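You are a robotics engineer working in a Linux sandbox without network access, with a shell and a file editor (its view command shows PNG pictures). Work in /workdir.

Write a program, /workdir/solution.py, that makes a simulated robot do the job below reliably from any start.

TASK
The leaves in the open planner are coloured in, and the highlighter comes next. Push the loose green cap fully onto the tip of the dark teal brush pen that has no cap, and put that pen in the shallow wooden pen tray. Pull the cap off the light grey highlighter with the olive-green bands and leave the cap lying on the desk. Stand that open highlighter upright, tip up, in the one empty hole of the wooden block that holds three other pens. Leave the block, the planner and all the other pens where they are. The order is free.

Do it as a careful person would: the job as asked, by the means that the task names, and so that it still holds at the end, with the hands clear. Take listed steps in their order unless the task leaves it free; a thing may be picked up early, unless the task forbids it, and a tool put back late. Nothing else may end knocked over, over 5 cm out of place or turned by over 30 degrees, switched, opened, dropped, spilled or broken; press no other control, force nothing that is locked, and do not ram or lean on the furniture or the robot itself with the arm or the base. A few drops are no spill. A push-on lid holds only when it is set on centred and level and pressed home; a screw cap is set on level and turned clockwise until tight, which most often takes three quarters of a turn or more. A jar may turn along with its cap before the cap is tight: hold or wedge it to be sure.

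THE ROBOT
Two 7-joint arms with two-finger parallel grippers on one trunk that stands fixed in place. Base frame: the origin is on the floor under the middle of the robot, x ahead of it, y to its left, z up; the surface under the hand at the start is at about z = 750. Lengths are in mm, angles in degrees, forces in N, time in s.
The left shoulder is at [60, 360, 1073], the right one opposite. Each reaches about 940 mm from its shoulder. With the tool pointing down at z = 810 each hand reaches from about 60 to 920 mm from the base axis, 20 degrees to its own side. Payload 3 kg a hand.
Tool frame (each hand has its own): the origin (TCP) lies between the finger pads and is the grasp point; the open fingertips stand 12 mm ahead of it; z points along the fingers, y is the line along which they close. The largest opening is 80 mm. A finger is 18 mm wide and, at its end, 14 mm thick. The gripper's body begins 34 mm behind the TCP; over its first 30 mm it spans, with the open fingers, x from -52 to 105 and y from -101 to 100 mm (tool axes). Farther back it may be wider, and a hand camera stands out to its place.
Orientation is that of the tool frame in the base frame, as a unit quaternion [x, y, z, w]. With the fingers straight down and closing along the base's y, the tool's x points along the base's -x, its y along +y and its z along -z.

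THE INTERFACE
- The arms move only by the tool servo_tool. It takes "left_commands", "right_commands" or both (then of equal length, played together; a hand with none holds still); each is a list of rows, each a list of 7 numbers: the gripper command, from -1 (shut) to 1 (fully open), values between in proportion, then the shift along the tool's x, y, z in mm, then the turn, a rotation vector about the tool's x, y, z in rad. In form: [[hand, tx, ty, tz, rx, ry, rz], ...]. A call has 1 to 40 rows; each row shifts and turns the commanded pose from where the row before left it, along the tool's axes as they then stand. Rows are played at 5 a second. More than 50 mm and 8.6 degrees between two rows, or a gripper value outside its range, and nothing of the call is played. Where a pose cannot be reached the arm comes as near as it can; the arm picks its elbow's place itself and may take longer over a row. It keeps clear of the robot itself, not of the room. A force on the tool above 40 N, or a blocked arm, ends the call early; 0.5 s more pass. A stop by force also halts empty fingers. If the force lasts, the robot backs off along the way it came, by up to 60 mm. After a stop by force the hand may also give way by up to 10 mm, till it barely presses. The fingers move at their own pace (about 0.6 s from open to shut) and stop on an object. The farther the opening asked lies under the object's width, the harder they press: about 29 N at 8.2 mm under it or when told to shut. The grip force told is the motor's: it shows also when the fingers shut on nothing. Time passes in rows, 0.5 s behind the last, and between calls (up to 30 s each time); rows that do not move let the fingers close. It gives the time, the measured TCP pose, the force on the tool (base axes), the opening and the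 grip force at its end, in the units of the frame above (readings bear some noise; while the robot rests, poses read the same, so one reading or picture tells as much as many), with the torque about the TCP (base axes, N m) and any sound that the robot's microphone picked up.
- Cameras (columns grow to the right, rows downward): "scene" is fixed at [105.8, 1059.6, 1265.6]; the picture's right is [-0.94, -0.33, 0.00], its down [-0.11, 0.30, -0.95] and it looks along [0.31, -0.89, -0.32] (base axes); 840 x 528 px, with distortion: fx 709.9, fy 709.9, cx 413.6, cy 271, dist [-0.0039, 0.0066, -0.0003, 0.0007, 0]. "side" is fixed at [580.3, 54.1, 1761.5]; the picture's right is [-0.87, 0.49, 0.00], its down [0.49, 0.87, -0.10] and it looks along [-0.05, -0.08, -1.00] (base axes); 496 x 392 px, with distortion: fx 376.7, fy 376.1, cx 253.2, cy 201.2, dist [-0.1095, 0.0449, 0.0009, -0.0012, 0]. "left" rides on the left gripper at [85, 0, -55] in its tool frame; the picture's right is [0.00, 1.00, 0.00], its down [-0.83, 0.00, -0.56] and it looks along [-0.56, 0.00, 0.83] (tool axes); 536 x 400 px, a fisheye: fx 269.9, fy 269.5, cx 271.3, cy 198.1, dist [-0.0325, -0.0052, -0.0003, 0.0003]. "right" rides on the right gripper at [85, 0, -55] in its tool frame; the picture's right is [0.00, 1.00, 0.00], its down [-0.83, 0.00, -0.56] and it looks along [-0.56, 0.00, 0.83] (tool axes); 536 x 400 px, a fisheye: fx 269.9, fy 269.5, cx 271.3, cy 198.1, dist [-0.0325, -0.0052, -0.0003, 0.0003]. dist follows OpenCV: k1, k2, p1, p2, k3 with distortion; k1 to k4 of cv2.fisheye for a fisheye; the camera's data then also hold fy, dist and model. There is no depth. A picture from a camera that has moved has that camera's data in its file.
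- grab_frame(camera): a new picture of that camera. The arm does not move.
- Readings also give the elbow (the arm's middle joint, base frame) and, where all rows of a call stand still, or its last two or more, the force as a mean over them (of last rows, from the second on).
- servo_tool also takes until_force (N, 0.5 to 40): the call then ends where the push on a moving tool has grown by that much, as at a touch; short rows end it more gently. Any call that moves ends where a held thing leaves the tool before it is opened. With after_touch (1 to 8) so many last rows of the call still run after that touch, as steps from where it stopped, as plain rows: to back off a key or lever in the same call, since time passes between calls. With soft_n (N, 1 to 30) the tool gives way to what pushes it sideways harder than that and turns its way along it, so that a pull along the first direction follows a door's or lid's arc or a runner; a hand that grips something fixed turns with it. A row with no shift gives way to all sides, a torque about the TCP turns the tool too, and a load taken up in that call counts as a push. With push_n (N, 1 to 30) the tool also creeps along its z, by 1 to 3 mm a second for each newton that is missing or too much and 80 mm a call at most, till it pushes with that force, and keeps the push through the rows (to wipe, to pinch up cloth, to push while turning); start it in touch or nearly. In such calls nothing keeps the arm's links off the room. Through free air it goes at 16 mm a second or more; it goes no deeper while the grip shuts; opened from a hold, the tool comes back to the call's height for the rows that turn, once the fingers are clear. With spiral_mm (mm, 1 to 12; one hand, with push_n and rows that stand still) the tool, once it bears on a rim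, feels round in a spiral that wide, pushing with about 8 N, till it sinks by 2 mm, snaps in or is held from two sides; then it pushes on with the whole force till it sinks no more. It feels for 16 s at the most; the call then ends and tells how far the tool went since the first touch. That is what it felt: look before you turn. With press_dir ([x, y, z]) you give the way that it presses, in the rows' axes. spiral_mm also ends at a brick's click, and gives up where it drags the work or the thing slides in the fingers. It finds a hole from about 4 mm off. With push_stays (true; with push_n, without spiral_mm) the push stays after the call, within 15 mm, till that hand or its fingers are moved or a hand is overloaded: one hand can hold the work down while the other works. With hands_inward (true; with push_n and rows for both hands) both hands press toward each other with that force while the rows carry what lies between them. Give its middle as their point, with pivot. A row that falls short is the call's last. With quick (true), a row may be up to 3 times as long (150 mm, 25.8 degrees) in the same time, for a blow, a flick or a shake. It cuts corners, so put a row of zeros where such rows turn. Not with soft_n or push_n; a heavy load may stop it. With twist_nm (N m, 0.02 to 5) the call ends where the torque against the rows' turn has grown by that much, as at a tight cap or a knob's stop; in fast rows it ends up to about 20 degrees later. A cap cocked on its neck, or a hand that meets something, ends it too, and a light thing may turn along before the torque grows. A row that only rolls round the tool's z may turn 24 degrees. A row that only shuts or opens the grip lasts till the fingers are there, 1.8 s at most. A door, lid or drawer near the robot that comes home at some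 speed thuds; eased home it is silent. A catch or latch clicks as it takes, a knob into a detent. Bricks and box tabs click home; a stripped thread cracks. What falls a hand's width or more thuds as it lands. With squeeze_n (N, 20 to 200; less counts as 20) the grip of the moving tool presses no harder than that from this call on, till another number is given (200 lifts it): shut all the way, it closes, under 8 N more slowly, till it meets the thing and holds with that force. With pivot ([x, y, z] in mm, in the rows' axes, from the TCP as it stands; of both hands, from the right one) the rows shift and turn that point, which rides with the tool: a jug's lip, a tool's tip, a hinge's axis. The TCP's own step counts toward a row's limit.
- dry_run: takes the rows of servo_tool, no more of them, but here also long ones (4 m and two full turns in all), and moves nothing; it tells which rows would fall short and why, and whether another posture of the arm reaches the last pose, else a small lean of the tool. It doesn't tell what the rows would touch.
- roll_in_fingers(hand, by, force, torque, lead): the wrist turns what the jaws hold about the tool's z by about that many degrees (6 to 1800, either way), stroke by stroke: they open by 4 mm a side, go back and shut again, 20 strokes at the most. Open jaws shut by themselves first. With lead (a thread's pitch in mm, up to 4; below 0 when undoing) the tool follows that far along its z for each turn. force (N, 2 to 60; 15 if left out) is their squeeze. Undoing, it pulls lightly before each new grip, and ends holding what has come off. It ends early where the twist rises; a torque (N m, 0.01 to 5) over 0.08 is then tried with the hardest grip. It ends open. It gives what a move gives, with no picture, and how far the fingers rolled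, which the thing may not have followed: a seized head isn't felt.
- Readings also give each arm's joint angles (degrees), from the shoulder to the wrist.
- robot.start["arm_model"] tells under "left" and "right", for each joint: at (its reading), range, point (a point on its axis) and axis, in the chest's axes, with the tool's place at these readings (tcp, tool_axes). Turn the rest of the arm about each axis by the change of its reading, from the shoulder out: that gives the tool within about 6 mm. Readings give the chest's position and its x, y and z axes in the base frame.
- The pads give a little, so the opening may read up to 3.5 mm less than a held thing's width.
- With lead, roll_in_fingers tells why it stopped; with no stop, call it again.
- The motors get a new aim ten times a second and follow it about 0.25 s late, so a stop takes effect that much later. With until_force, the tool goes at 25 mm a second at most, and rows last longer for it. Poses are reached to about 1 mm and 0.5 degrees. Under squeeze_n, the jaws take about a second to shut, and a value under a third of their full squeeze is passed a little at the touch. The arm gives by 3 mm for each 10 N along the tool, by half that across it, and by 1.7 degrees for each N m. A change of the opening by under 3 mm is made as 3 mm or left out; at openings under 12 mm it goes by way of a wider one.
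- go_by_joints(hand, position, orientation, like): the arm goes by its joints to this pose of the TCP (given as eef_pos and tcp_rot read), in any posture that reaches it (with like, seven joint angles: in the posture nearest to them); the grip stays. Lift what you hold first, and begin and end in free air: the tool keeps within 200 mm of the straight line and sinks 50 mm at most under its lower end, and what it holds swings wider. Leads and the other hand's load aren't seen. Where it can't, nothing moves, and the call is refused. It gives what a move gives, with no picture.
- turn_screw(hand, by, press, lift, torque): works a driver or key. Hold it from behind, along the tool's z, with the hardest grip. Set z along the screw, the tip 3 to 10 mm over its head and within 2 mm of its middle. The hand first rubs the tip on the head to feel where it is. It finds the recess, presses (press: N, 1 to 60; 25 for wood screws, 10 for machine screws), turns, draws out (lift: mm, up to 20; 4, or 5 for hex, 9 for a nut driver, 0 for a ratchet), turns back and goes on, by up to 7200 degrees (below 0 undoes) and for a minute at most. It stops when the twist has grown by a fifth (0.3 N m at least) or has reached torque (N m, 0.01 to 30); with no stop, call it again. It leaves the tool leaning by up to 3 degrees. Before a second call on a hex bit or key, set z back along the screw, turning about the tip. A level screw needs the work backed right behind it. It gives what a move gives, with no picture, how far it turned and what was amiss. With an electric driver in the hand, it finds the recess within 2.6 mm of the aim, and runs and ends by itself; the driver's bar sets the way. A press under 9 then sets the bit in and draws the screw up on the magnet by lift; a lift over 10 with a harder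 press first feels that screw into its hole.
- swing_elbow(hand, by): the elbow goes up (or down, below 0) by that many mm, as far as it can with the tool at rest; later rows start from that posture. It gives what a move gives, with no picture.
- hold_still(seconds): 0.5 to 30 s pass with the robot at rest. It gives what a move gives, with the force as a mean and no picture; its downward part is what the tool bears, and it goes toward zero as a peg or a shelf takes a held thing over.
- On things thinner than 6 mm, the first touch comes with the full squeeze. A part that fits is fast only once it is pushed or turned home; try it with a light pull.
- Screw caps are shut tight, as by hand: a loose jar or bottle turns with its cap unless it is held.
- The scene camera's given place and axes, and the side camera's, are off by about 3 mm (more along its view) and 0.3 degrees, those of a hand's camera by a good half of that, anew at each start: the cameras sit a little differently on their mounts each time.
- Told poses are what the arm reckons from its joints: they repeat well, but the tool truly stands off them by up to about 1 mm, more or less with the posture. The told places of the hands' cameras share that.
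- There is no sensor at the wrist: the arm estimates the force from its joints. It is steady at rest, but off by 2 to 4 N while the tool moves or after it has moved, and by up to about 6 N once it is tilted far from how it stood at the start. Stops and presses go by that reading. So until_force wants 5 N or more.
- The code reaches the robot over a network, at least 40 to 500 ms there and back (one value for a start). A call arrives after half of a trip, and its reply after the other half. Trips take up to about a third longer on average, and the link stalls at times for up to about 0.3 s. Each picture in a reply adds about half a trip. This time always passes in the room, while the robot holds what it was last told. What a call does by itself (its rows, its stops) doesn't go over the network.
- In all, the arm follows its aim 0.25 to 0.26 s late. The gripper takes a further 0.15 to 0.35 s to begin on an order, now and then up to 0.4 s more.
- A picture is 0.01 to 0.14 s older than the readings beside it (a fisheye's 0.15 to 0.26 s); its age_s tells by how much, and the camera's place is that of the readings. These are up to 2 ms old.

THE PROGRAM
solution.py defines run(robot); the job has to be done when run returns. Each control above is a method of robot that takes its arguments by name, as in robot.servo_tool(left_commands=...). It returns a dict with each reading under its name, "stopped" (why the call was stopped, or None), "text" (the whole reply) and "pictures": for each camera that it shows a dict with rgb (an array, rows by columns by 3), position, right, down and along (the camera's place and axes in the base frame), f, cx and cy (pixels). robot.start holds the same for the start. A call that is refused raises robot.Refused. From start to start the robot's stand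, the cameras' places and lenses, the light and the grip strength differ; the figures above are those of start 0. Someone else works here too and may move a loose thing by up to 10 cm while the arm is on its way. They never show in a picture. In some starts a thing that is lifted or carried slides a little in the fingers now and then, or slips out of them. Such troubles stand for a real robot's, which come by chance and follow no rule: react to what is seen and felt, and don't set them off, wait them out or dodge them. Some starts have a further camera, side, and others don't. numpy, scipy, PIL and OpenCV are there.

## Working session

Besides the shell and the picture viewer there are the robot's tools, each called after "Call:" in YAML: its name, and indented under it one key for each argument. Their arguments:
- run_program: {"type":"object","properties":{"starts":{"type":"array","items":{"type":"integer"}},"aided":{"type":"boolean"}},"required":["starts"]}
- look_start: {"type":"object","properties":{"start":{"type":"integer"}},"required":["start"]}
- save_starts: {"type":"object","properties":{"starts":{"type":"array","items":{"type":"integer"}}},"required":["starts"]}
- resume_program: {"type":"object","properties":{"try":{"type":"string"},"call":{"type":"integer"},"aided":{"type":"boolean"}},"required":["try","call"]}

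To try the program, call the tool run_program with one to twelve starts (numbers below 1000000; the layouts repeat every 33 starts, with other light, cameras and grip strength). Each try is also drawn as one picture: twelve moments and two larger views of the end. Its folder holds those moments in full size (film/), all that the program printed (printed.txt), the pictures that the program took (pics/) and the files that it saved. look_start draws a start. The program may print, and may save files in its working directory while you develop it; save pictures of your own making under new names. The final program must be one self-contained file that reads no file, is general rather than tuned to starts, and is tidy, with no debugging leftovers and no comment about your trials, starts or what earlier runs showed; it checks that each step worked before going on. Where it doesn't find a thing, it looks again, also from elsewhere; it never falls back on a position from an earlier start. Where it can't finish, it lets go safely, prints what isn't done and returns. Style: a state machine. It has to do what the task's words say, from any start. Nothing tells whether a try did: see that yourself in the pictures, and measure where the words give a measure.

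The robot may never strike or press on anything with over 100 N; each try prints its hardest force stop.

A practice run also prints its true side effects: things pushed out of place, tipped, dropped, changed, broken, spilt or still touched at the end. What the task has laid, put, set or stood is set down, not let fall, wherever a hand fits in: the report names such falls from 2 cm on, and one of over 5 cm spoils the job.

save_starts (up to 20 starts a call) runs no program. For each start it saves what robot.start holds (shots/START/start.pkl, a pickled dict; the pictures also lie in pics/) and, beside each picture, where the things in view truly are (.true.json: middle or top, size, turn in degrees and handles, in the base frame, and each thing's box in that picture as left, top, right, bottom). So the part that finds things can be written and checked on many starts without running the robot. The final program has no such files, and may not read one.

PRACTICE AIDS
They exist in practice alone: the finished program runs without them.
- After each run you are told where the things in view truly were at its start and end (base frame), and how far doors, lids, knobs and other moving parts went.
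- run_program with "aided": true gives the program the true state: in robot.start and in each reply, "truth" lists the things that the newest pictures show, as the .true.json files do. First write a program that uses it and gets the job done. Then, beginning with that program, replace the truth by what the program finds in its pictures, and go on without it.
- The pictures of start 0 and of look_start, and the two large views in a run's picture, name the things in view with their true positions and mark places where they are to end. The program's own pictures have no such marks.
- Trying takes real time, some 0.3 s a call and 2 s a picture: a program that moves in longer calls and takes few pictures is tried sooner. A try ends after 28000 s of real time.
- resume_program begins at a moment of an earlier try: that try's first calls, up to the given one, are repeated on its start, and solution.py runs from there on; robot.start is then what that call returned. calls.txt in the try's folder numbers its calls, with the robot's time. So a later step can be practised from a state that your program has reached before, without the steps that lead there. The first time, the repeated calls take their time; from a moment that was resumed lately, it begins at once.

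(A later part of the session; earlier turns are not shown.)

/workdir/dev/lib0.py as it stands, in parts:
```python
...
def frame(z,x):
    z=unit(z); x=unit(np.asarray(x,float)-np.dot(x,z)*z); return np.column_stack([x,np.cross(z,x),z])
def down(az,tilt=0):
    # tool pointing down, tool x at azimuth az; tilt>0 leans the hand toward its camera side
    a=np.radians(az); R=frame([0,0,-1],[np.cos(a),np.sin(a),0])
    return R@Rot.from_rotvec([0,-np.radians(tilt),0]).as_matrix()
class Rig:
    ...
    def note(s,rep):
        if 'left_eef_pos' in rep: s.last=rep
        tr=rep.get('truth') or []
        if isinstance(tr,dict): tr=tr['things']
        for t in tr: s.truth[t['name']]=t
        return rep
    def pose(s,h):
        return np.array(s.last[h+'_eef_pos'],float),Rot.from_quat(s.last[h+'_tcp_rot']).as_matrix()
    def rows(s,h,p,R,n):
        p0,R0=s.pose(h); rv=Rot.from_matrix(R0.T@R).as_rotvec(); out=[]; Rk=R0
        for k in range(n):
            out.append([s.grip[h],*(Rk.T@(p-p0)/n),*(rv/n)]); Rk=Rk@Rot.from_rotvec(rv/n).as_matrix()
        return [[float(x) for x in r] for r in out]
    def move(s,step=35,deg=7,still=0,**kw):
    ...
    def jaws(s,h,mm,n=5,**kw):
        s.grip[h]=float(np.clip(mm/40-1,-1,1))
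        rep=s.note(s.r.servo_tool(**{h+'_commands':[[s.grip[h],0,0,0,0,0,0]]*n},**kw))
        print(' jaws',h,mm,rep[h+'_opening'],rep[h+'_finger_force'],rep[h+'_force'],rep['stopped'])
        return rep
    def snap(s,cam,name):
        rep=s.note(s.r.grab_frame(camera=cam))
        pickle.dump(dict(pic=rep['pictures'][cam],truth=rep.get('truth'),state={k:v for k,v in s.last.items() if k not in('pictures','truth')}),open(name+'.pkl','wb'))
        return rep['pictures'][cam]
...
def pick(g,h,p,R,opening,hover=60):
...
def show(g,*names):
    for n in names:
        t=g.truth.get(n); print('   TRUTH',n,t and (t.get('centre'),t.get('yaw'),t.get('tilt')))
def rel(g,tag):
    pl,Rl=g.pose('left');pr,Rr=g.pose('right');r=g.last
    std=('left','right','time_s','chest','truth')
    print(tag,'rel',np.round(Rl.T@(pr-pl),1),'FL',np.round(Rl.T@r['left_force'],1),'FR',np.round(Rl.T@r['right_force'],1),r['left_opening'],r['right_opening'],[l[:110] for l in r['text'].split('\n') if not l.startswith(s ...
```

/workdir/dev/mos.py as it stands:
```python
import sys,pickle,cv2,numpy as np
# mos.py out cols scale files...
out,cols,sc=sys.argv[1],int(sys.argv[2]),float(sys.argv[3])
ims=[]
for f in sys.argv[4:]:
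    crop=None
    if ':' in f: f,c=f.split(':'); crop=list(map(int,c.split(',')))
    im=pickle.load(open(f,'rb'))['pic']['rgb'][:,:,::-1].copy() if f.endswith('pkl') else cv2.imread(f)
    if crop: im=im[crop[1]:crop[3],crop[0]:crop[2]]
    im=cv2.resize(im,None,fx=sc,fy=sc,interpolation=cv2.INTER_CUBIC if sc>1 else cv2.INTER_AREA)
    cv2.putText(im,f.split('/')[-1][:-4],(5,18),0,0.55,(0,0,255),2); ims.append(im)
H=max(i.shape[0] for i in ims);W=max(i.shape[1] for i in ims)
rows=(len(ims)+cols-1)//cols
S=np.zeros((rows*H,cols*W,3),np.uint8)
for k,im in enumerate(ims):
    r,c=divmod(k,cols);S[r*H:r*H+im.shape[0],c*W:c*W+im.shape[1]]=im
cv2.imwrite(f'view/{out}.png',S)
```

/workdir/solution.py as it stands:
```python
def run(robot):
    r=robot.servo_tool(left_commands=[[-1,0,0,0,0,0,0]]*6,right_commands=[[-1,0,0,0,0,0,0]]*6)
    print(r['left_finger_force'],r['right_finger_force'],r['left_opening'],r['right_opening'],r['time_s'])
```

Call:
run_program:
  starts: [1,2,3,4,5,6]
  aided: true

```text
start 1: the program ran to its end; ended at 3 s after 1 calls; force stops 0; side effects: none; picture: runs/007_start1/film.png
truly, at the start (base frame, mm): sage brush pen middle [768.0, -154.0, 767.0], turned 13.0 degrees; pen tray top [450.0, -200.0, 755.0], turned -90.0 degrees; olive highlighter middle [418.0, 50.0, 756.0], turned -90.0 degrees; marker stand's hole top [520.0, 206.0, 754.0], turned 90.0 degrees; blush highlighter cap middle [521.0, 180.0, 872.0], turned -180.0 degrees; sepia fineliner cap middle [521.0, 154.0, 872.0], turned -180.0 degrees; black fineliner cap middle [521.0, 128.0, 872.0], turned -180.0 degrees; blush highlighter middle [520.0, 180.0, 816.0], turned -180.0 degrees; sepia fineliner middle [520.0, 154.0, 816.0], turned -180.0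 degrees; black fineliner middle [520.0, 128.0, 816.0], turned -180.0 degrees; mist pen cap middle [522.0, -197.0, 761.0], turned -90.0 degrees; brick pen cap middle [520.0, -217.0, 761.0], turned -90.0 degrees; cocoa pen cap middle [521.0, -176.0, 761.0], turned -90.0 degrees; mist brush pen middle [447.0, -197.0, 760.0], turned -90.0 degrees; brick brush pen middle [445.0, -217.0, 760.0], turned -90.0 degrees; cocoa brush pen middle [446.0, -176.0, 760.0], turned -90.0 degrees
truly, at the end (base frame, mm): sage brush pen middle [768.0, -154.0, 767.0], turned 13.0 degrees; pen tray top [450.0, -200.0, 755.0], turned -90.0 degrees; olive highlighter middle [418.0, 50.0, 756.0], turned -90.0 degrees; marker stand's hole top [520.0, 206.0, 754.0], turned 90.0 degrees; blush highlighter cap middle [521.0, 180.0, 872.0], turned -180.0 degrees; sepia fineliner cap middle [521.0, 154.0, 872.0], turned -180.0 degrees; black fineliner cap middle [521.0, 128.0, 872.0], turned -180.0 degrees; blush highlighter middle [520.0, 180.0, 816.0], turned -180.0 degrees; sepia fineliner middle [520.0, 154.0, 816.0], turned -180.0 degrees; black fineliner middle [520.0, 128.0, 816.0], turned -180.0 degrees; mist pen cap middle [522.0, -197.0, 761.0], turned -90.0 degrees; brick pen cap middle [520.0, -217.0, 761.0], turned -90.0 degrees; cocoa pen cap middle [521.0, -176.0, 761.0], turned -90.0 degrees; mist brush pen middle [447.0, -197.0, 760.0], turned -90.0 degrees; brick brush pen middle [445.0, -217.0, 760.0], turned -90.0 degrees; cocoa brush pen middle [446.0, -176.0, 760.0], turned -90.0 degrees
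22.3 22.1 0.0 0.0 2.5

start 2: the program ran to its end; ended at 3 s after 1 calls; force stops 0; side effects: none; picture: runs/007_start2/film.png
truly, at the start (base frame, mm): sage brush pen middle [768.0, -104.0, 767.0], turned 13.0 degrees; pen tray top [450.0, -150.0, 755.0], turned -90.0 degrees; olive highlighter middle [418.0, 100.0, 756.0], turned -90.0 degrees; marker stand's hole top [520.0, 256.0, 754.0], turned 90.0 degrees; blush highlighter cap middle [521.0, 230.0, 872.0], turned 180.0 degrees; sepia fineliner cap middle [521.0, 204.0, 872.0], turned 180.0 degrees; black fineliner cap middle [521.0, 178.0, 872.0], turned 180.0 degrees; blush highlighter middle [520.0, 230.0, 816.0], turned 180.0 degrees; sepia fineliner middle [520.0, 204.0, 816.0], turned 180.0 degrees; mist pen cap middle [522.0, -147.0, 761.0], turned -90.0 degrees; brick pen cap middle [520.0, -167.0, 761.0], turned -90.0 degrees; cocoa pen cap middle [521.0, -126.0, 761.0], turned -90.0 degrees; sky pen cap middle [520.0, -106.0, 761.0], turned -90.0 degrees; black fineliner middle [520.0, 178.0, 816.0], turned 180.0 degrees; mist brush pen middle [446.0, -147.0, 760.0], turned -90.0 degrees; brick brush pen middle [444.0, -167.0, 760.0], turned -90.0 degrees
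truly, at the end (base frame, mm): sage brush pen middle [768.0, -104.0, 767.0], turned 13.0 degrees; pen tray top [450.0, -150.0, 755.0], turned -90.0 degrees; olive highlighter middle [418.0, 100.0, 756.0], turned -90.0 degrees; marker stand's hole top [520.0, 256.0, 754.0], turned 90.0 degrees; blush highlighter cap middle [521.0, 230.0, 872.0], turned 180.0 degrees; sepia fineliner cap middle [521.0, 204.0, 872.0], turned 180.0 degrees; black fineliner cap middle [521.0, 178.0, 872.0], turned 180.0 degrees; blush highlighter middle [520.0, 230.0, 816.0], turned 180.0 degrees; sepia fineliner middle [520.0, 204.0, 816.0], turned 180.0 degrees; mist pen cap middle [522.0, -147.0, 761.0], turned -90.0 degrees; brick pen cap middle [520.0, -167.0, 761.0], turned -90.0 degrees; cocoa pen cap middle [521.0, -126.0, 761.0], turned -90.0 degrees; sky pen cap middle [520.0, -106.0, 761.0], turned -90.0 degrees; mist brush pen middle [446.0, -147.0, 760.0], turned -90.0 degrees; black fineliner middle [520.0, 178.0, 816.0], turned 180.0 degrees; brick brush pen middle [444.0, -167.0, 760.0], turned -90.0 degrees
18.7 19.9 0.0 0.0 2.5

start 3: the program ran to its end; ended at 3 s after 1 calls; force stops 0; side effects: none; picture: runs/007_start3/film.png
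truly, at the start (base frame, mm): sage brush pen middle [818.0, -104.0, 767.0], turned 13.0 degrees; pen tray top [500.0, -150.0, 755.0], turned -90.0 degrees; olive highlighter middle [468.0, 100.0, 756.0], turned -90.0 degrees; marker stand's hole top [570.0, 256.0, 754.0], turned 90.0 degrees; blush highlighter cap middle [571.0, 230.0, 872.0], turned 180.0 degrees; sepia fineliner cap middle [571.0, 204.0, 872.0], turned 180.0 degrees; black fineliner cap middle [571.0, 178.0, 872.0], turned 180.0 degrees; brick brush pen middle [494.0, -167.0, 760.0], turned -90.0 degrees; mist brush pen middle [496.0, -147.0, 760.0], turned -90.0 degrees; brick pen cap middle [570.0, -167.0, 761.0], turned -90.0 degrees; pen tray middle [500.0, -150.0, 758.0], turned -90.0 degrees; cocoa brush pen middle [495.0, -126.0, 760.0], turned -90.0 degrees; mist pen cap middle [572.0, -147.0, 761.0], turned -90.0 degrees; cocoa pen cap middle [571.0, -126.0, 761.0], turned -90.0 degrees; sky brush pen middle [494.0, -106.0, 760.0], turned -90.0 degrees; sky pen cap middle [570.0, -106.0, 761.0], turned -90.0 degrees
truly, at the end (base frame, mm): sage brush pen middle [818.0, -104.0, 767.0], turned 13.0 degrees; pen tray top [500.0, -150.0, 755.0], turned -90.0 degrees; olive highlighter middle [468.0, 100.0, 756.0], turned -90.0 degrees; marker stand's hole top [570.0, 256.0, 754.0], turned 90.0 degrees; blush highlighter cap middle [571.0, 230.0, 872.0], turned 180.0 degrees; sepia fineliner cap middle [571.0, 204.0, 872.0], turned 180.0 degrees; black fineliner cap middle [571.0, 178.0, 872.0], turned 180.0 degrees; brick brush pen middle [494.0, -167.0, 760.0], turned -90.0 degrees; mist brush pen middle [496.0, -147.0, 760.0], turned -90.0 degrees; brick pen cap middle [570.0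, -167.0, 761.0], turned -90.0 degrees; pen tray middle [500.0, -150.0, 758.0], turned -90.0 degrees; cocoa brush pen middle [495.0, -126.0, 760.0], turned -90.0 degrees; mist pen cap middle [572.0, -147.0, 761.0], turned -90.0 degrees; cocoa pen cap middle [571.0, -126.0, 761.0], turned -90.0 degrees; sky brush pen middle [494.0, -106.0, 760.0], turned -90.0 degrees; sky pen cap middle [570.0, -106.0, 761.0], turned -90.0 degrees
30.1 29.8 0.0 0.0 2.4

start 4: the program ran to its end; ended at 3 s after 1 calls; force stops 0; side effects: none; picture: runs/007_start4/film.png
truly, at the start (base frame, mm): sage brush pen middle [768.0, -154.0, 767.0], turned 13.0 degrees; pen tray top [450.0, -200.0, 755.0], turned -90.0 degrees; olive highlighter middle [418.0, 50.0, 756.0], turned -90.0 degrees; marker stand's hole top [520.0, 206.0, 754.0], turned 90.0 degrees; sepia fineliner cap middle [521.0, 154.0, 872.0], turned -180.0 degrees; blush highlighter cap middle [521.0, 180.0, 872.0], turned -180.0 degrees; black fineliner cap middle [521.0, 128.0, 872.0], turned -180.0 degrees; sepia fineliner middle [520.0, 154.0, 816.0], turned -180.0 degrees; blush highlighter middle [520.0, 180.0, 816.0], turned -180.0 degrees; black fineliner middle [520.0, 128.0, 816.0], turned -180.0 degrees; marker stand middle [520.0, 167.0, 779.0], turned 90.0 degrees; sand brush pen middle [561.0, 280.0, 755.0], turned 90.0 degrees; sand pen cap middle [485.0, 280.0, 756.0], turned 90.0 degrees; binder clip lever middle [701.0, 131.0, 765.0], turned to 32.9 degrees (shut 0.0, open 67.0); ochre brush pen middle [561.0, 330.0, 755.0], turned 90.0 degrees; ochre pen cap middle [485.0, 330.0, 756.0], turned 90.0 degrees
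truly, at the end (base frame, mm): sage brush pen middle [768.0, -154.0, 767.0], turned 13.0 degrees; pen tray top [450.0, -200.0, 755.0], turned -90.0 degrees; olive highlighter middle [418.0, 50.0, 756.0], turned -90.0 degrees; marker stand's hole top [520.0, 206.0, 754.0], turned 90.0 degrees; sepia fineliner cap middle [521.0, 154.0, 872.0], turned -180.0 degrees; blush highlighter cap middle [521.0, 180.0, 872.0], turned -180.0 degrees; black fineliner cap middle [521.0, 128.0, 872.0], turned -180.0 degrees; sepia fineliner middle [520.0, 154.0, 816.0], turned -180.0 degrees; blush highlighter middle [520.0, 180.0, 816.0], turned -180.0 degrees; black fineliner middle [520.0, 128.0, 816.0], turned -180.0 degrees; marker stand middle [520.0, 167.0, 779.0], turned 90.0 degrees; sand brush pen middle [561.0, 280.0, 755.0], turned 90.0 degrees; sand pen cap middle [485.0, 280.0, 756.0], turned 90.0 degrees; binder clip lever middle [701.0, 131.0, 765.0], turned to 32.9 degrees (shut 0.0, open 67.0); ochre brush pen middle [561.0, 330.0, 755.0], turned 90.0 degrees; ochre pen cap middle [485.0, 330.0, 756.0], turned 90.0 degrees
truly, parts that move: binder clip lever turns from 0 (shut) to 67 (open) degrees: 32.9 at the start, 32.9 to 32.9 on the way, 32.9 at the end
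20.3 30.6 0.0 0.0 2.9

start 5: the program ran to its end; ended at 3 s after 1 calls; force stops 0; side effects: none; picture: runs/007_start5/film.png
truly, at the start (base frame, mm): sage brush pen middle [768.0, -104.0, 767.0], turned 13.0 degrees; pen tray top [450.0, -150.0, 755.0], turned -90.0 degrees; olive highlighter middle [418.0, 100.0, 756.0], turned -90.0 degrees; marker stand's hole top [520.0, 256.0, 754.0], turned 90.0 degrees; blush highlighter cap middle [521.0, 230.0, 872.0], turned 180.0 degrees; sepia fineliner cap middle [521.0, 204.0, 872.0], turned 180.0 degrees; black fineliner cap middle [521.0, 178.0, 872.0], turned 180.0 degrees; blush highlighter middle [520.0, 230.0, 816.0], turned 180.0 degrees; sepia fineliner middle [520.0, 204.0, 816.0], turned 180.0 degrees; black fineliner middle [520.0, 178.0, 816.0], turned 180.0 degrees; brick pen cap middle [520.0, -167.0, 761.0], turned -90.0 degrees; mist pen cap middle [522.0, -147.0, 761.0], turned -90.0 degrees; cocoa pen cap middle [521.0, -126.0, 761.0], turned -90.0 degrees; brick brush pen middle [444.0, -167.0, 760.0], turned -90.0 degrees; mist brush pen middle [446.0, -147.0, 760.0], turned -90.0 degrees; sky pen cap middle [520.0, -106.0, 761.0], turned -90.0 degrees
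truly, at the end (base frame, mm): sage brush pen middle [768.0, -104.0, 767.0], turned 13.0 degrees; pen tray top [450.0, -150.0, 755.0], turned -90.0 degrees; olive highlighter middle [418.0, 100.0, 756.0], turned -90.0 degrees; marker stand's hole top [520.0, 256.0, 754.0], turned 90.0 degrees; blush highlighter cap middle [521.0, 230.0, 872.0], turned 180.0 degrees; sepia fineliner cap middle [521.0, 204.0, 872.0], turned 180.0 degrees; black fineliner cap middle [521.0, 178.0, 872.0], turned 180.0 degrees; blush highlighter middle [520.0, 230.0, 816.0], turned 180.0 degrees; sepia fineliner middle [520.0, 204.0, 816.0], turned 180.0 degrees; black fineliner middle [520.0, 178.0, 816.0], turned 180.0 degrees; brick pen cap middle [520.0, -167.0, 761.0], turned -90.0 degrees; mist pen cap middle [522.0, -147.0, 761.0], turned -90.0 degrees; cocoa pen cap middle [521.0, -126.0, 761.0], turned -90.0 degrees; brick brush pen middle [444.0, -167.0, 760.0], turned -90.0 degrees; mist brush pen middle [446.0, -147.0, 760.0], turned -90.0 degrees; sky pen cap middle [520.0, -106.0, 761.0], turned -90.0 degrees
19.5 19.1 0.0 0.0 2.3

start 6: the program ran to its end; ended at 3 s after 1 calls; force stops 0; side effects: none; picture: runs/007_start6/film.png
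truly, at the start (base frame, mm): sage brush pen middle [818.0, -104.0, 767.0], turned 13.0 degrees; pen tray top [500.0, -150.0, 755.0], turned -90.0 degrees; olive highlighter middle [468.0, 100.0, 756.0], turned -90.0 degrees; marker stand's hole top [570.0, 256.0, 754.0], turned 90.0 degrees; blush highlighter cap middle [571.0, 230.0, 872.0], turned 180.0 degrees; sepia fineliner cap middle [571.0, 204.0, 872.0], turned 180.0 degrees; black fineliner cap middle [571.0, 178.0, 872.0], turned 180.0 degrees; blush highlighter middle [570.0, 230.0, 816.0], turned 180.0 degrees; sepia fineliner middle [570.0, 204.0, 816.0], turned 180.0 degrees; black fineliner middle [570.0, 178.0, 816.0], turned 180.0 degrees; marker stand middle [570.0, 217.0, 779.0], turned 90.0 degrees; sand pen cap middle [535.0, 330.0, 756.0], turned 90.0 degrees; ochre pen cap middle [535.0, 380.0, 756.0], turned 90.0 degrees; sand brush pen middle [611.0, 330.0, 755.0], turned 90.0 degrees; ochre brush pen middle [611.0, 380.0, 755.0], turned 90.0 degrees; brick pen cap middle [570.0, -167.0, 761.0], turned -90.0 degrees
truly, at the end (base frame, mm): sage brush pen middle [818.0, -104.0, 767.0], turned 13.0 degrees; pen tray top [500.0, -150.0, 755.0], turned -90.0 degrees; olive highlighter middle [468.0, 100.0, 756.0], turned -90.0 degrees; marker stand's hole top [570.0, 256.0, 754.0], turned 90.0 degrees; blush highlighter cap middle [571.0, 230.0, 872.0], turned 180.0 degrees; sepia fineliner cap middle [571.0, 204.0, 872.0], turned 180.0 degrees; black fineliner cap middle [571.0, 178.0, 872.0], turned 180.0 degrees; blush highlighter middle [570.0, 230.0, 816.0], turned 180.0 degrees; sepia fineliner middle [570.0, 204.0, 816.0], turned 180.0 degrees; black fineliner middle [570.0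, 178.0, 816.0], turned 180.0 degrees; marker stand middle [570.0, 217.0, 779.0], turned 90.0 degrees; sand pen cap middle [535.0, 330.0, 756.0], turned 90.0 degrees; ochre pen cap middle [535.0, 380.0, 756.0], turned 90.0 degrees; sand brush pen middle [611.0, 330.0, 755.0], turned 90.0 degrees; ochre brush pen middle [611.0, 380.0, 755.0], turned 90.0 degrees; brick pen cap middle [570.0, -167.0, 761.0], turned -90.0 degrees
17.4 14.4 0.0 0.0 2.6
```

```bash
cd /workdir; for r in $(ls -d runs/* | tail -6); do echo $r $(cat $r/printed.txt) $(stat -c %y $r/printed.txt); done
```

```text
runs/007_start1 22.3 22.1 0.0 0.0 2.5 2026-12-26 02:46:56.075645082 +0000
runs/007_start2 18.7 19.9 0.0 0.0 2.5 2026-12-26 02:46:55.880874123 +0000
runs/007_start3 30.1 29.8 0.0 0.0 2.4 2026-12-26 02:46:56.094369795 +0000
runs/007_start4 20.3 30.6 0.0 0.0 2.9 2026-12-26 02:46:56.770422189 +0000
runs/007_start5 19.5 19.1 0.0 0.0 2.3 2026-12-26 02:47:06.854370248 +0000
runs/007_start6 17.4 14.4 0.0 0.0 2.6 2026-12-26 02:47:07.259616001 +0000
```

```bash
cd /workdir; cat > dev/ex4.py <<'E'
def run(robot):
    g=Rig(robot)
    c=np.array(g.truth['olive highlighter']['centre']); H=np.array(g.truth["marker stand's hole"]['top'])
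    g.move(left=([c[0],c[1]+50,1000],down(180)),right=([600,-300,1000],down(240)))
    g.move(left=([c[0]-18,c[1],900],down(180)))
    g.snap('left','hl_far')
    p,R=pick(g,'left',c+[-18,0,-0.5],down(180),24)
    g.snap('left','held');show(g,'olive highlighter')
    zh=(R.T@(c+[0,0,-0.5]-p))[2]; print('zh',zh)
    g.move(left=([c[0],c[1],1000],down(180)))
    t=np.radians(15); zl=np.array([0,-np.cos(t),-np.sin(t)]); up=np.array([0,-np.sin(t),np.cos(t)])
    RL=frame(zl,up); RR=frame(-zl,up)
    g.move(left=([620,250,1000],down(120)))
    g.grip['right']=-0.25
    g.move(left=([620,200,1000],RL),right=([620,-200,1050],RR))
    J=np.array([640,10,940.])
    P=J+zl*zh+up*40
    g.move(left=(J,RL),right=(P+zl*80,RR))
    g.snap('left','preL');g.snap('right','preR')
    g.move(right=(P,RR),step=15)
    g.jaws('right',0,n=10);rel(g,'shut')
    g.snap('left','gripL')
    for k,d in enumerate([3,2,2,2,2,2,2,2,2,2]):
        g.note(robot.servo_tool(right_commands=[[-1,d,0,0,0,0,0]]+[[-1,0,0,0,0,0,0]]*2)); rel(g,'pull')
        if 'pop' in g.last['text']: break
    g.note(robot.servo_tool(right_commands=[[-1,8,0,0,0,0,0]]*4)); rel(g,'pull')
    g.snap('left','openL');g.snap('right','openR');show(g,'olive highlighter','olive highlighter cap')
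    g.move(right=([620,-200,1050],RR))
    RI=frame([0,-1,0],[0,0,1])
    T=H+[0,zh,80]
    g.move(left=(T+[0,60,160],RI))
    g.move(left=(T+[30,70,100],RI));g.snap('left','h1')
    g.move(left=(T+[-30,70,100],RI));g.snap('left','h2')
    g.move(left=(T+[0,0,66],RI),step=15);g.snap('left','h3');show(g,'olive highlighter')
    g.move(left=(T+[0,0,-3],RI),step=4,until_force=5);g.snap('left','h4');show(g,'olive highlighter');g.snap('scene','h4s')
    g.jaws('left',24,n=6)
    g.move(left=(T+[0,50,5],RI),step=15);g.snap('left','h5');show(g,'olive highlighter')
    print('GRIP',g.last['right_finger_force'],'\n'+' '*1500)
E
cat dev/lib0.py dev/ex4.py > solution.py
```

```text
(no output)
```

Call:
run_program:
  starts: [2,6]
  aided: true

```text
start 2: the program ran to its end; ended at 62 s after 43 calls; force stops 1, the hardest at 40 N; side effects: highlighter olive/cap is still touched; picture: runs/008_start2/film.png
truly, at the start (base frame, mm): sage brush pen middle [768.0, -104.0, 767.0], turned 13.0 degrees; pen tray top [450.0, -150.0, 755.0], turned -90.0 degrees; olive highlighter middle [418.0, 100.0, 756.0], turned -90.0 degrees; marker stand's hole top [520.0, 256.0, 754.0], turned 90.0 degrees; blush highlighter cap middle [521.0, 230.0, 872.0], turned 180.0 degrees; sepia fineliner cap middle [521.0, 204.0, 872.0], turned 180.0 degrees; black fineliner cap middle [521.0, 178.0, 872.0], turned 180.0 degrees; blush highlighter middle [520.0, 230.0, 816.0], turned 180.0 degrees; sepia fineliner middle [520.0, 204.0, 816.0], turned 180.0 degrees; mist pen cap middle [522.0, -147.0, 761.0], turned -90.0 degrees; brick pen cap middle [520.0, -167.0, 761.0], turned -90.0 degrees; cocoa pen cap middle [521.0, -126.0, 761.0], turned -90.0 degrees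; sky pen cap middle [520.0, -106.0, 761.0], turned -90.0 degrees; black fineliner middle [520.0, 178.0, 816.0], turned 180.0 degrees; mist brush pen middle [446.0, -147.0, 760.0], turned -90.0 degrees; brick brush pen middle [444.0, -167.0, 760.0], turned -90.0 degrees
truly, at the end (base frame, mm): sage brush pen middle [768.0, -104.0, 767.0], turned 13.0 degrees; pen tray top [450.0, -150.0, 755.0], turned -90.0 degrees; olive highlighter middle [520.0, 254.0, 816.0], turned 0.0 degrees; marker stand's hole top [520.0, 255.0, 754.0], turned 90.0 degrees; olive highlighter cap middle [621.0, -197.0, 1043.0], turned 1.0 degrees; blush highlighter middle [520.0, 229.0, 816.0], turned 180.0 degrees; sand pen cap middle [485.0, 330.0, 756.0], turned 90.0 degrees; blush highlighter cap middle [521.0, 229.0, 872.0], turned 180.0 degrees; sand brush pen middle [561.0, 330.0, 755.0], turned 90.0 degrees; ochre pen cap middle [485.0, 380.0, 756.0], turned 90.0 degrees; marker stand middle [520.0, 216.0, 779.0], turned 90.0 degrees; sepia fineliner cap middle [521.0, 203.0, 872.0], turned 180.0 degrees; ochre brush pen middle [561.0, 380.0, 755.0], turned 90.0 degrees; black fineliner middle [520.0, 177.0, 816.0], turned 180.0 degrees; black fineliner cap middle [521.0, 177.0, 872.0], turned 180.0 degrees; binder clip lever middle [701.0, 181.0, 765.0], turned to 32.9 degrees (shut 0.0, open 67.0)
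truly, parts that move: binder clip lever turns from 0 (shut) to 67 (open) degrees: 32.9 at the start, 32.9 to 32.9 on the way, 32.9 at the end; planner cover turns from 0 (shut) to 180 (open) degrees: 177.9 at the start, 177.9 to 177.9 on the way, 177.9 at the end
.5] 0.23 F [4.3, -2.9, 0.7] open 9.9 q [-20.1, 29.6, -2.0, 121.4, 71.0, 101.4, 26.8]
 move left [490. 334. 934.] err [-0.5 -0.3 -0.4] 0.23 F [4.6, -4.1, 0.9] open 9.9 q [-21.1, 23.3, -3.6, 132.3, 68.4, 100.9, 22.1]
 move left [520. 264. 900.] err [ 0.2 -0.1  0.5] 0.19 F [1.8, -2.4, 0.2] open 9.9 q [-16.0, 29.0, 1.5, 129.6, 76.2, 94.7, 21.0]
   TRUTH olive highlighter ([521.0, 255.0, 882.0], 0.0, 1)
STOP stopped in row 18 (left hand): the force on the tool changed by as much as was asked; the commanded pose now lies on the row's line, as far along as the tool got
 move left [520. 264. 831.] err [ 0.4 -0.5  3.5] 0.0 F [3.1, -3.6, 1.4] open 9.9 q [-14.7, 39.4, 0.5, 124.4, 76.2, 93.8, 15.7]
   TRUTH olive highlighter ([520.0, 255.0, 816.0], 0.0, 1)
 jaws left 24 23.7 0.0 [3.2, -3.6, 0.2] None
 move left [520. 314. 839.] err [-0.6  0.4 -0.6] 0.1 F [3.6, -5.4, 0.4] open 23.7 q [-18.2, 40.0, -2.3, 122.0, 71.5, 97.5, 16.6]
   TRUTH olive highlighter ([520.0, 254.0, 816.0], 0.0, 0)
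GRIP 24.9

start 6: the program ran to its end; ended at 52 s after 40 calls; force stops 0; side effects: highlighter olive/cap is still touched; picture: runs/008_start6/film.png
truly, at the start (base frame, mm): sage brush pen middle [818.0, -104.0, 767.0], turned 13.0 degrees; pen tray top [500.0, -150.0, 755.0], turned -90.0 degrees; olive highlighter middle [468.0, 100.0, 756.0], turned -90.0 degrees; marker stand's hole top [570.0, 256.0, 754.0], turned 90.0 degrees; blush highlighter cap middle [571.0, 230.0, 872.0], turned 180.0 degrees; sepia fineliner cap middle [571.0, 204.0, 872.0], turned 180.0 degrees; black fineliner cap middle [571.0, 178.0, 872.0], turned 180.0 degrees; blush highlighter middle [570.0, 230.0, 816.0], turned 180.0 degrees; sepia fineliner middle [570.0, 204.0, 816.0], turned 180.0 degrees; black fineliner middle [570.0, 178.0, 816.0], turned 180.0 degrees; marker stand middle [570.0, 217.0, 779.0], turned 90.0 degrees; sand pen cap middle [535.0, 330.0, 756.0], turned 90.0 degrees; ochre pen cap middle [535.0, 380.0, 756.0], turned 90.0 degrees; sand brush pen middle [611.0, 330.0, 755.0], turned 90.0 degrees; ochre brush pen middle [611.0, 380.0, 755.0], turned 90.0 degrees; brick pen cap middle [570.0, -167.0, 761.0], turned -90.0 degrees
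truly, at the end (base frame, mm): sage brush pen middle [818.0, -104.0, 767.0], turned 13.0 degrees; pen tray top [500.0, -150.0, 755.0], turned -90.0 degrees; olive highlighter middle [571.0, 256.0, 816.0], turned 4.0 degrees; marker stand's hole top [570.0, 256.0, 754.0], turned 90.0 degrees; olive highlighter cap middle [621.0, -198.0, 1050.0], turned 4.0 degrees; blush highlighter middle [570.0, 230.0, 816.0], turned 180.0 degrees; blush highlighter cap middle [571.0, 230.0, 872.0], turned 180.0 degrees; sand pen cap middle [535.0, 330.0, 756.0], turned 90.0 degrees; sand brush pen middle [611.0, 330.0, 755.0], turned 90.0 degrees; ochre pen cap middle [535.0, 380.0, 756.0], turned 90.0 degrees; sepia fineliner middle [570.0, 204.0, 816.0], turned 180.0 degrees; marker stand middle [570.0, 217.0, 779.0], turned 90.0 degrees; sepia fineliner cap middle [571.0, 204.0, 872.0], turned 180.0 degrees; ochre brush pen middle [611.0, 380.0, 755.0], turned 90.0 degrees; black fineliner middle [570.0, 178.0, 816.0], turned 180.0 degrees; black fineliner cap middle [571.0, 178.0, 872.0], turned 180.0 degrees
truly, parts that move: binder clip lever turns from 0 (shut) to 67 (open) degrees: 32.9 at the start, 32.9 to 32.9 on the way, 32.9 at the end
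-3.0, 0.8, 0.3] open 9.9 q [-19.7, 34.9, -0.4, 112.2, 73.2, 101.2, 31.3]
 move left [540.  333.5 934. ] err [0.1 0.4 0.7] 0.32 F [-1.1, 0.2, 0.0] open 9.9 q [-20.6, 28.1, -1.8, 123.6, 70.5, 100.8, 26.5]
 move left [570.  263.5 900. ] err [ 0.1 -0.3  0.1] 0.36 F [-2.1, 2.2, -1.9] open 9.9 q [-15.8, 34.1, 2.8, 120.3, 77.2, 94.8, 25.3]
   TRUTH olive highlighter ([570.0, 256.0, 882.0], 3.0, 0)
STOP stopped in row 18 (left hand): the force on the tool changed by as much as was asked; the commanded pose now lies on the row's line, as far along as the tool got
 move left [570.  263.5 831. ] err [ 0.5 -0.   2.6] 0.28 F [-2.3, 0.0, 1.1] open 9.9 q [-15.7, 43.5, 2.9, 115.7, 76.7, 92.9, 20.6]
   TRUTH olive highlighter ([571.0, 256.0, 816.0], 4.0, 0)
 jaws left 24 24.0 0.0 [-2.2, 0.0, 0.5] None
 move left [570.  313.5 839. ] err [-0.1 -0.1  0. ] 0.28 F [-2.8, 2.2, -0.5] open 24.0 q [-19.0, 43.9, 0.5, 113.4, 72.7, 96.6, 21.5]
   TRUTH olive highlighter ([571.0, 256.0, 816.0], 4.0, 0)
GRIP 21.4
```

```bash
cd /workdir; for R in $(ls -d runs/* | tail -2); do echo $R; grep -v '^ *$' $R/printed.txt | grep -v '^ move' | cut -c1-150; done; python3 dev/mos.py m 4 0.9 $R/preL.pkl $R/gripL.pkl $R/openL.pkl $R/openR.pkl $R/h1.pkl $R/h3.pkl $R/h5.pkl $R/h4s.pkl:100,100,636,500
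```

```text
runs/008_start2
STOP stopped in row 6 (left hand): the force on the tool passed its limit at 40 N (the readings are from after the stop); the commanded pose is now th
touch at [400.8  99.5 762.2] thing z in tool 6.7000000000000455
 jaws left 0 9.9 24.9 [1.2, -0.9, -1.4] None
   TRUTH olive highlighter ([418.0, 99.0, 785.0], -90.0, 89)
zh 7.970938348739795
 jaws right 0 12.6 24.7 [-6.2, -1.4, 4.2] None
shut rel [41.1  0.3  8.7] FL [-0.6 -5.7  3.8] FR [4.4 6.2 0.2] 9.9 12.6 ['stops so far: 1, the hardest at 40 N']
pull rel [41.1  0.5  8.6] FL [ 2.5 -6.2  4.5] FR [0.2 4.3 1. ] 9.9 12.6 ['stops so far: 1, the hardest at 40 N']
pull rel [47.   0.1  8.9] FL [ 0.5 -5.8  3.3] FR [1.2 6.  1.6] 9.9 12.6 ['stops so far: 1, the hardest at 40 N']
pull rel [46.5 -0.2  9. ] FL [ 2.4 -6.2  2.3] FR [-0.3  6.4  1.9] 9.9 12.6 ['stops so far: 1, the hardest at 40 N']
pull rel [46.8  0.1  9.1] FL [ 4.6 -4.3  3. ] FR [-2.3  4.7  0.7] 9.9 12.6 ['stops so far: 1, the hardest at 40 N']
pull rel [46.7  0.   8.7] FL [ 6.3 -5.3  3.4] FR [-4.   6.   1.1] 9.9 12.6 ['stops so far: 1, the hardest at 40 N']
pull rel [55.  -1.   8.3] FL [-0.3 -3.7  3.6] FR [1.5 4.4 1.9] 9.9 12.6 ['heard: pop', 'stops so far: 1, the hardest at 40 N']
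pull rel [87.  -0.9  8.3] FL [ 1.1 -3.7  3.9] FR [1.5 2.7 1.5] 9.9 12.6 ['stops so far: 1, the hardest at 40 N']
   TRUTH olive highlighter ([639.0, 8.0, 921.0], 1.0, 15)
   TRUTH olive highlighter cap ([639.0, -16.0, 1014.0], 1.0, 15)
   TRUTH olive highlighter ([521.0, 255.0, 882.0], 0.0, 1)
STOP stopped in row 18 (left hand): the force on the tool changed by as much as was asked; the commanded pose now lies on the row's line, as far along
   TRUTH olive highlighter ([520.0, 255.0, 816.0], 0.0, 1)
 jaws left 24 23.7 0.0 [3.2, -3.6, 0.2] None
   TRUTH olive highlighter ([520.0, 254.0, 816.0], 0.0, 0)
GRIP 24.9 
runs/008_start6
STOP stopped in row 5 (left hand): the force on the tool changed by as much as was asked; the commanded pose now lies on the row's line, as far along 
touch at [450.3  99.1 762.5] thing z in tool 7.0
 jaws left 0 9.9 22.2 [0.4, -0.1, 2.1] None
   TRUTH olive highlighter ([467.0, 100.0, 786.0], -90.0, 90)
zh 7.529536352318265
 jaws right 0 12.8 21.9 [2.4, 0.5, 6.6] None
shut rel [39.6  0.8  8.8] FL [-0.4 -0.8 -1.9] FR [ 6.3 -2.4 -2.2] 9.9 12.8 []
pull rel [39.3  0.8  8.6] FL [ 4.7 -1.2 -2.8] FR [ 1.4 -1.6 -2.4] 9.9 12.8 []
pull rel [39.4  1.   8.7] FL [ 7.6 -1.6 -3.3] FR [-2.8 -1.8 -1.4] 9.9 12.8 []
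pull rel [46.9  0.6  8.9] FL [-0.7  1.1 -2.6] FR [ 3.4 -3.8 -3.4] 9.9 12.8 ['heard: pop']
pull rel [78.7  1.1  8.4] FL [-0.8  0.9 -2.8] FR [ 3.9 -0.9 -1.2] 9.9 12.8 []
   TRUTH olive highlighter ([640.0, 8.0, 922.0], 4.0, 15)
   TRUTH olive highlighter cap ([640.0, -17.0, 1015.0], 4.0, 15)
   TRUTH olive highlighter ([570.0, 256.0, 882.0], 3.0, 0)
STOP stopped in row 18 (left hand): the force on the tool changed by as much as was asked; the commanded pose now lies on the row's line, as far along
   TRUTH olive highlighter ([571.0, 256.0, 816.0], 4.0, 0)
 jaws left 24 24.0 0.0 [-2.2, 0.0, 0.5] None
   TRUTH olive highlighter ([571.0, 256.0, 816.0], 4.0, 0)
GRIP 21.4 
```

View /workdir/view/m.png

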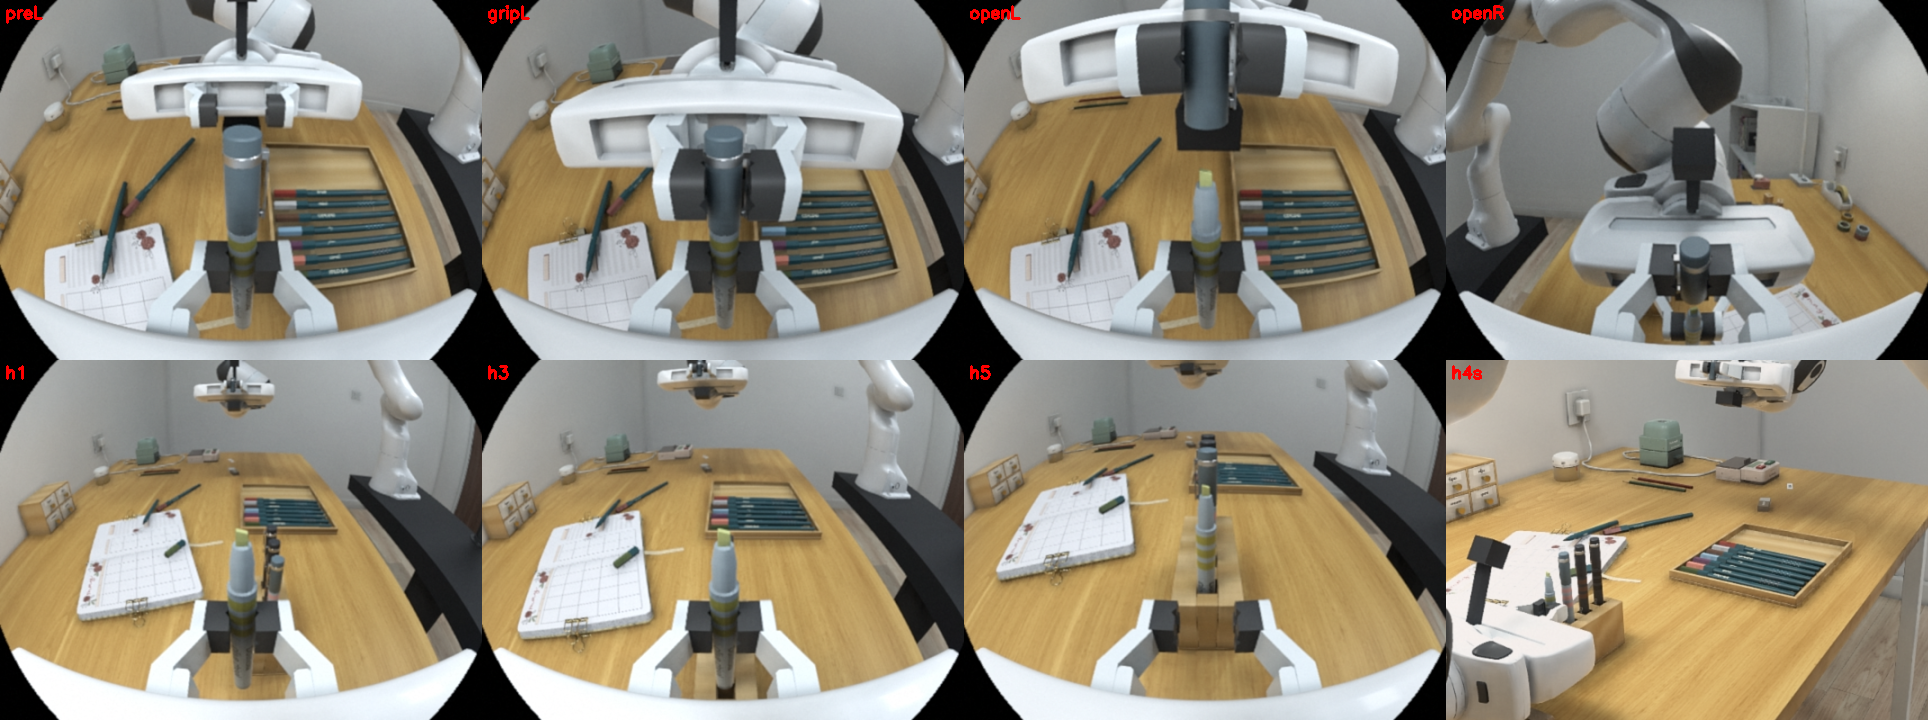

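```bash
cd /workdir; cat > dev/ex3.py <<'E'
def run(robot):
    g=Rig(robot); g.grip={'left':-1,'right':-1}
    Z=[-1,0,0,0,0,0,0]
    def goto(x,y,z):
        for k in range(2):
            pl,Rl=g.pose('left');pr,Rr=g.pose('right')
            d=Rr.T@(pl+Rl@[x,y,z]-pr)
            if k==0:
                g.note(robot.servo_tool(right_commands=[[-1,float(d[0])/2,0,0,0,0,0]]*2+[[-1,0,float(d[1]),float(d[2]),0,0,0],Z]))
    for y,z in[(0,1),(0,-1),(1,0),(-1,0),(0,2),(0,-2),(2,0),(-2,0),(0,0)]:
        goto(100,y,18.6+z); rel(g,'from %s %s'%(y,z))
        g.note(robot.servo_tool(right_commands=[[-1,-2,0,0,0,0,0]]*22,until_force=6)); rel(g,'    to')
    for k in range(16):
        g.note(robot.servo_tool(right_commands=[[-1,-1.2,0,0,0,0,0]]+[Z]*3)); rel(g,'push')
        if 'snap' in g.last['text']: break
    print('\n\n\n'+' '*2500)
E
cat dev/lib0.py dev/ex3.py > solution.py
```

```text
(no output)
```

Call:
resume_program:
  try: "runs/004_start0"
  call: 32

```text
start 0: the program ran to its end; ended at 123 s after 27 calls; force stops 0; side effects: pen sage is still touched; pen sage/cap is still touched; picture: runs/009_start0/film.png
truly, at the start (base frame, mm): sage brush pen middle [818.0, -104.0, 767.0], turned 13.0 degrees; pen tray top [500.0, -150.0, 755.0], turned -90.0 degrees; olive highlighter middle [468.0, 100.0, 756.0], turned -90.0 degrees; marker stand's hole top [570.0, 256.0, 754.0], turned 90.0 degrees; blush highlighter cap middle [571.0, 230.0, 872.0], turned -180.0 degrees; sepia fineliner cap middle [571.0, 204.0, 872.0], turned -180.0 degrees; black fineliner cap middle [571.0, 178.0, 872.0], turned -180.0 degrees; mist pen cap middle [572.0, -147.0, 761.0], turned -90.0 degrees; brick pen cap middle [570.0, -167.0, 761.0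], turned -90.0 degrees; cocoa pen cap middle [571.0, -126.0, 761.0], turned -90.0 degrees; sky pen cap middle [570.0, -106.0, 761.0], turned -90.0 degrees; plum pen cap middle [572.0, -85.0, 761.0], turned -90.0 degrees; mist brush pen middle [497.0, -147.0, 760.0], turned -90.0 degrees; coral pen cap middle [571.0, -65.0, 761.0], turned -90.0 degrees; cocoa brush pen middle [496.0, -126.0, 760.0], turned -90.0 degrees; brick brush pen middle [495.0, -167.0, 760.0], turned -90.0 degrees
truly, at the end (base frame, mm): sage brush pen middle [641.0, -12.0, 995.0], turned 151.0 degrees; pen tray top [500.0, -150.0, 755.0], turned -90.0 degrees; olive highlighter middle [468.0, 100.0, 756.0], turned -90.0 degrees; marker stand's hole top [570.0, 256.0, 754.0], turned 90.0 degrees; sage pen cap middle [640.0, 9.0, 923.0], turned 179.0 degrees; bookmark ribbon middle [669.0, 11.0, 751.0], its own corners [[702.0, 16.0, 756.0], [700.0, 25.0, 756.0], [636.0, 6.0, 750.0], [639.0, -2.0, 750.0]], 100% lying open; black fineliner cap middle [571.0, 178.0, 872.0], turned -180.0 degrees; moss pen cap middle [570.0, -44.0, 761.0], turned -90.0 degrees; coral pen cap middle [571.0, -65.0, 761.0], turned -90.0 degrees; plum pen cap middle [572.0, -85.0, 761.0], turned -90.0 degrees; sepia fineliner cap middle [571.0, 204.0, 872.0], turned -180.0 degrees; black fineliner middle [570.0, 178.0, 816.0], turned -180.0 degrees; sky pen cap middle [570.0, -106.0, 761.0], turned -90.0 degrees; cocoa pen cap middle [571.0, -126.0, 761.0], turned -90.0 degrees; blush highlighter cap middle [571.0, 230.0, 872.0], turned -180.0 degrees; sepia fineliner middle [570.0, 204.0, 816.0], turned -180.0 degrees
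```

```bash
cd /workdir; R=$(ls -d runs/* | tail -1); echo $R; grep -v '^ *$' $R/printed.txt | cut -c1-120
```

```text
runs/009_start0
from 0 1 rel [100.5   0.2  19.3] FL [0.2 0.5 0.4] FR [-2.8  2.1  1.9] 11.8 9.0 []
    to rel [91.8 -0.2 19.7] FL [0.  0.2 0.9] FR [-1.7  3.8  1.5] 11.8 9.0 ['stopped in row 8 (right hand): the force on 
from 0 -1 rel [ 1.003e+02 -1.000e-01  1.810e+01] FL [1.1 0.2 1. ] FR [-2.7  2.1  2.3] 11.8 9.0 []
    to rel [67.  -0.2 17.9] FL [ 0.8  1.2 -0.2] FR [-0.6  3.8  2.2] 11.8 9.0 ['stopped in row 20 (right hand): the force
from 1 0 rel [100.1   0.9  19.2] FL [1.6 0.3 0.4] FR [-2.4  1.8  1.9] 11.8 9.0 []
    to rel [67.1  0.2 17.9] FL [-0.7  2.3 -0.3] FR [-0.8  1.   2.2] 11.8 9.0 ['stopped in row 20 (right hand): the force
from -1 0 rel [99.8 -0.1 19.7] FL [ 1.3  1.6 -0.1] FR [-3.2  2.8  0.8] 11.8 9.0 []
    to rel [67.  -0.4 19. ] FL [-0.8 -0.4  0.8] FR [-0.8  2.   1.4] 11.8 9.0 ['stopped in row 20 (right hand): the force
from 0 2 rel [100.5  -0.3  21. ] FL [0.4 0.1 1.4] FR [-3.5  4.   1.9] 11.8 9.0 []
    to rel [91.6 -0.8 21.1] FL [-1.9  0.5  0.2] FR [-2.   2.5  2. ] 11.8 9.0 ['stopped in row 7 (right hand): the force 
from 0 -2 rel [100.4   0.6  17. ] FL [-2.1 -0.4 -0.7] FR [-3.1  3.9  2.4] 11.8 9.0 []
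    to rel [67.1 -0.1 18.3] FL [-1.1  1.8  0.3] FR [-1.5  1.3  2.4] 11.8 9.0 ['stopped in row 20 (right hand): the force
from 2 0 rel [99.8  2.6 18.6] FL [ 0.5 -0.5 -0.1] FR [-2.1  2.2  2.4] 11.8 9.0 []
    to rel [91.7  2.6 18.2] FL [ 0.3 -0.2  0.2] FR [-0.8  2.8  2.2] 11.8 9.0 ['stopped in row 8 (right hand): the force 
from -2 0 rel [99.9 -1.8 19. ] FL [0.2 0.6 0.5] FR [-2.9  4.1  2.9] 11.8 9.0 []
    to rel [91.9 -2.2 19.7] FL [-1.   0.2  0.2] FR [-1.3  1.9  1.2] 11.8 9.0 ['stopped in row 8 (right hand): the force 
from 0 0 rel [99.6 -0.1 18.9] FL [-0.1  0.6  0. ] FR [-2.1  2.2  1.9] 11.8 9.0 []
    to rel [67.  -0.4 18.3] FL [-2.2  0.3  0.7] FR [-1.3  2.6  2.8] 11.8 9.0 ['stopped in row 21 (right hand): the force
push rel [66.8  0.1 18.6] FL [-2.5  2.1  1.6] FR [-1.   0.4  1.6] 11.8 9.0 []
push rel [66.8 -0.1 18.6] FL [-5.3 -0.   1.2] FR [2.3 2.6 1.7] 11.8 9.0 []
push rel [66.5 -0.5 18.8] FL [-6.9  0.1  0.9] FR [4.  2.5 0.5] 11.8 9.0 []
push rel [66.5 -0.6 18.9] FL [-8.1  0.4  0.2] FR [5.6 3.2 1.4] 11.8 9.0 []
push rel [67.  -0.2 18.6] FL [-9.5  0.7  0.1] FR [6.3 1.9 1.6] 11.8 9.0 []
push rel [66.7 -0.3 18.9] FL [-10.9  -1.    0.2] FR [8.8 2.5 1.3] 11.8 9.0 []
push rel [66.6 -0.3 18.7] FL [-11.8  -0.4   0.3] FR [9.5 2.1 1.9] 11.8 9.0 []
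push rel [66.9 -0.6 18.4] FL [-13.5  -1.4  -0.6] FR [12.   3.5  2.7] 11.8 9.0 []
push rel [66.  -0.7 18. ] FL [-13.4  -1.1  -0.2] FR [12.1  3.6  2.7] 11.8 9.0 ['heard: snap']
```

```bash
cd /workdir; cat > dev/fing.py <<'E'
import pickle,numpy as np,cv2
from scipy.spatial.transform import Rotation as Rot
def dark(im):
    g=im.astype(np.float32).max(2); return g
ref=None;rows=[]
for h in('left','right'):
  for i in range(40):
    d=pickle.load(open(f'shots/{i}/start.pkl','rb'));p=d['pictures'][h];R=Rot.from_quat(d[h+'_tcp_rot']).as_matrix()
    g=dark(p['rgb']); out=[]
    m=cv2.GaussianBlur(np.clip((115-g)/40,0,1),(0,0),1.0)
    if ref is None: ref=m
    for x0 in(125,355):
        T=ref[262:332,x0:x0+62]; S=m[250:344,x0-12:x0+74]
        r=cv2.matchTemplate(S,T,cv2.TM_CCOEFF_NORMED);_,mx,_,(a,b)=cv2.minMaxLoc(r)
        f=lambda l,c,r_:0.5*(l-r_)/(l-2*c+r_)
        out+=[a-12+f(*r[b,a-1:a+2]),b-12+f(*r[b-1:b+2,a]),mx]
    off=R.T@(p['position']-np.array(d[h+'_eef_pos']))
    rows.append([h=='right',i,*out,*off])
A=np.array(rows,float);np.set_printoptions(precision=2,suppress=True,linewidth=150)
for h in(0,1):
    B=A[(A[:,0]==h)&(A[:,4]>.85)&(A[:,7]>.85)]
    u=(B[:,2]+B[:,5])/2;v=(B[:,3]+B[:,6])/2;w=B[:,5]-B[:,2];r=B[:,6]-B[:,3]
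    X=np.c_[u,v,w,r,B[:,8:]]
    print(len(B),'mean',X.mean(0),'std',X.std(0));print(np.corrcoef(X.T)[:4,4:]);print(X[:6])
E
python3 dev/fing.py
```

```text
Traceback (most recent call last):
  File "/workdir/dev/fing.py", line 16, in <module>
    out+=[a-12+f(*r[b,a-1:a+2]),b-12+f(*r[b-1:b+2,a]),mx]
               ~^^^^^^^^^^^^^^^
TypeError: <lambda>() missing 1 required positional argument: 'r_'
```

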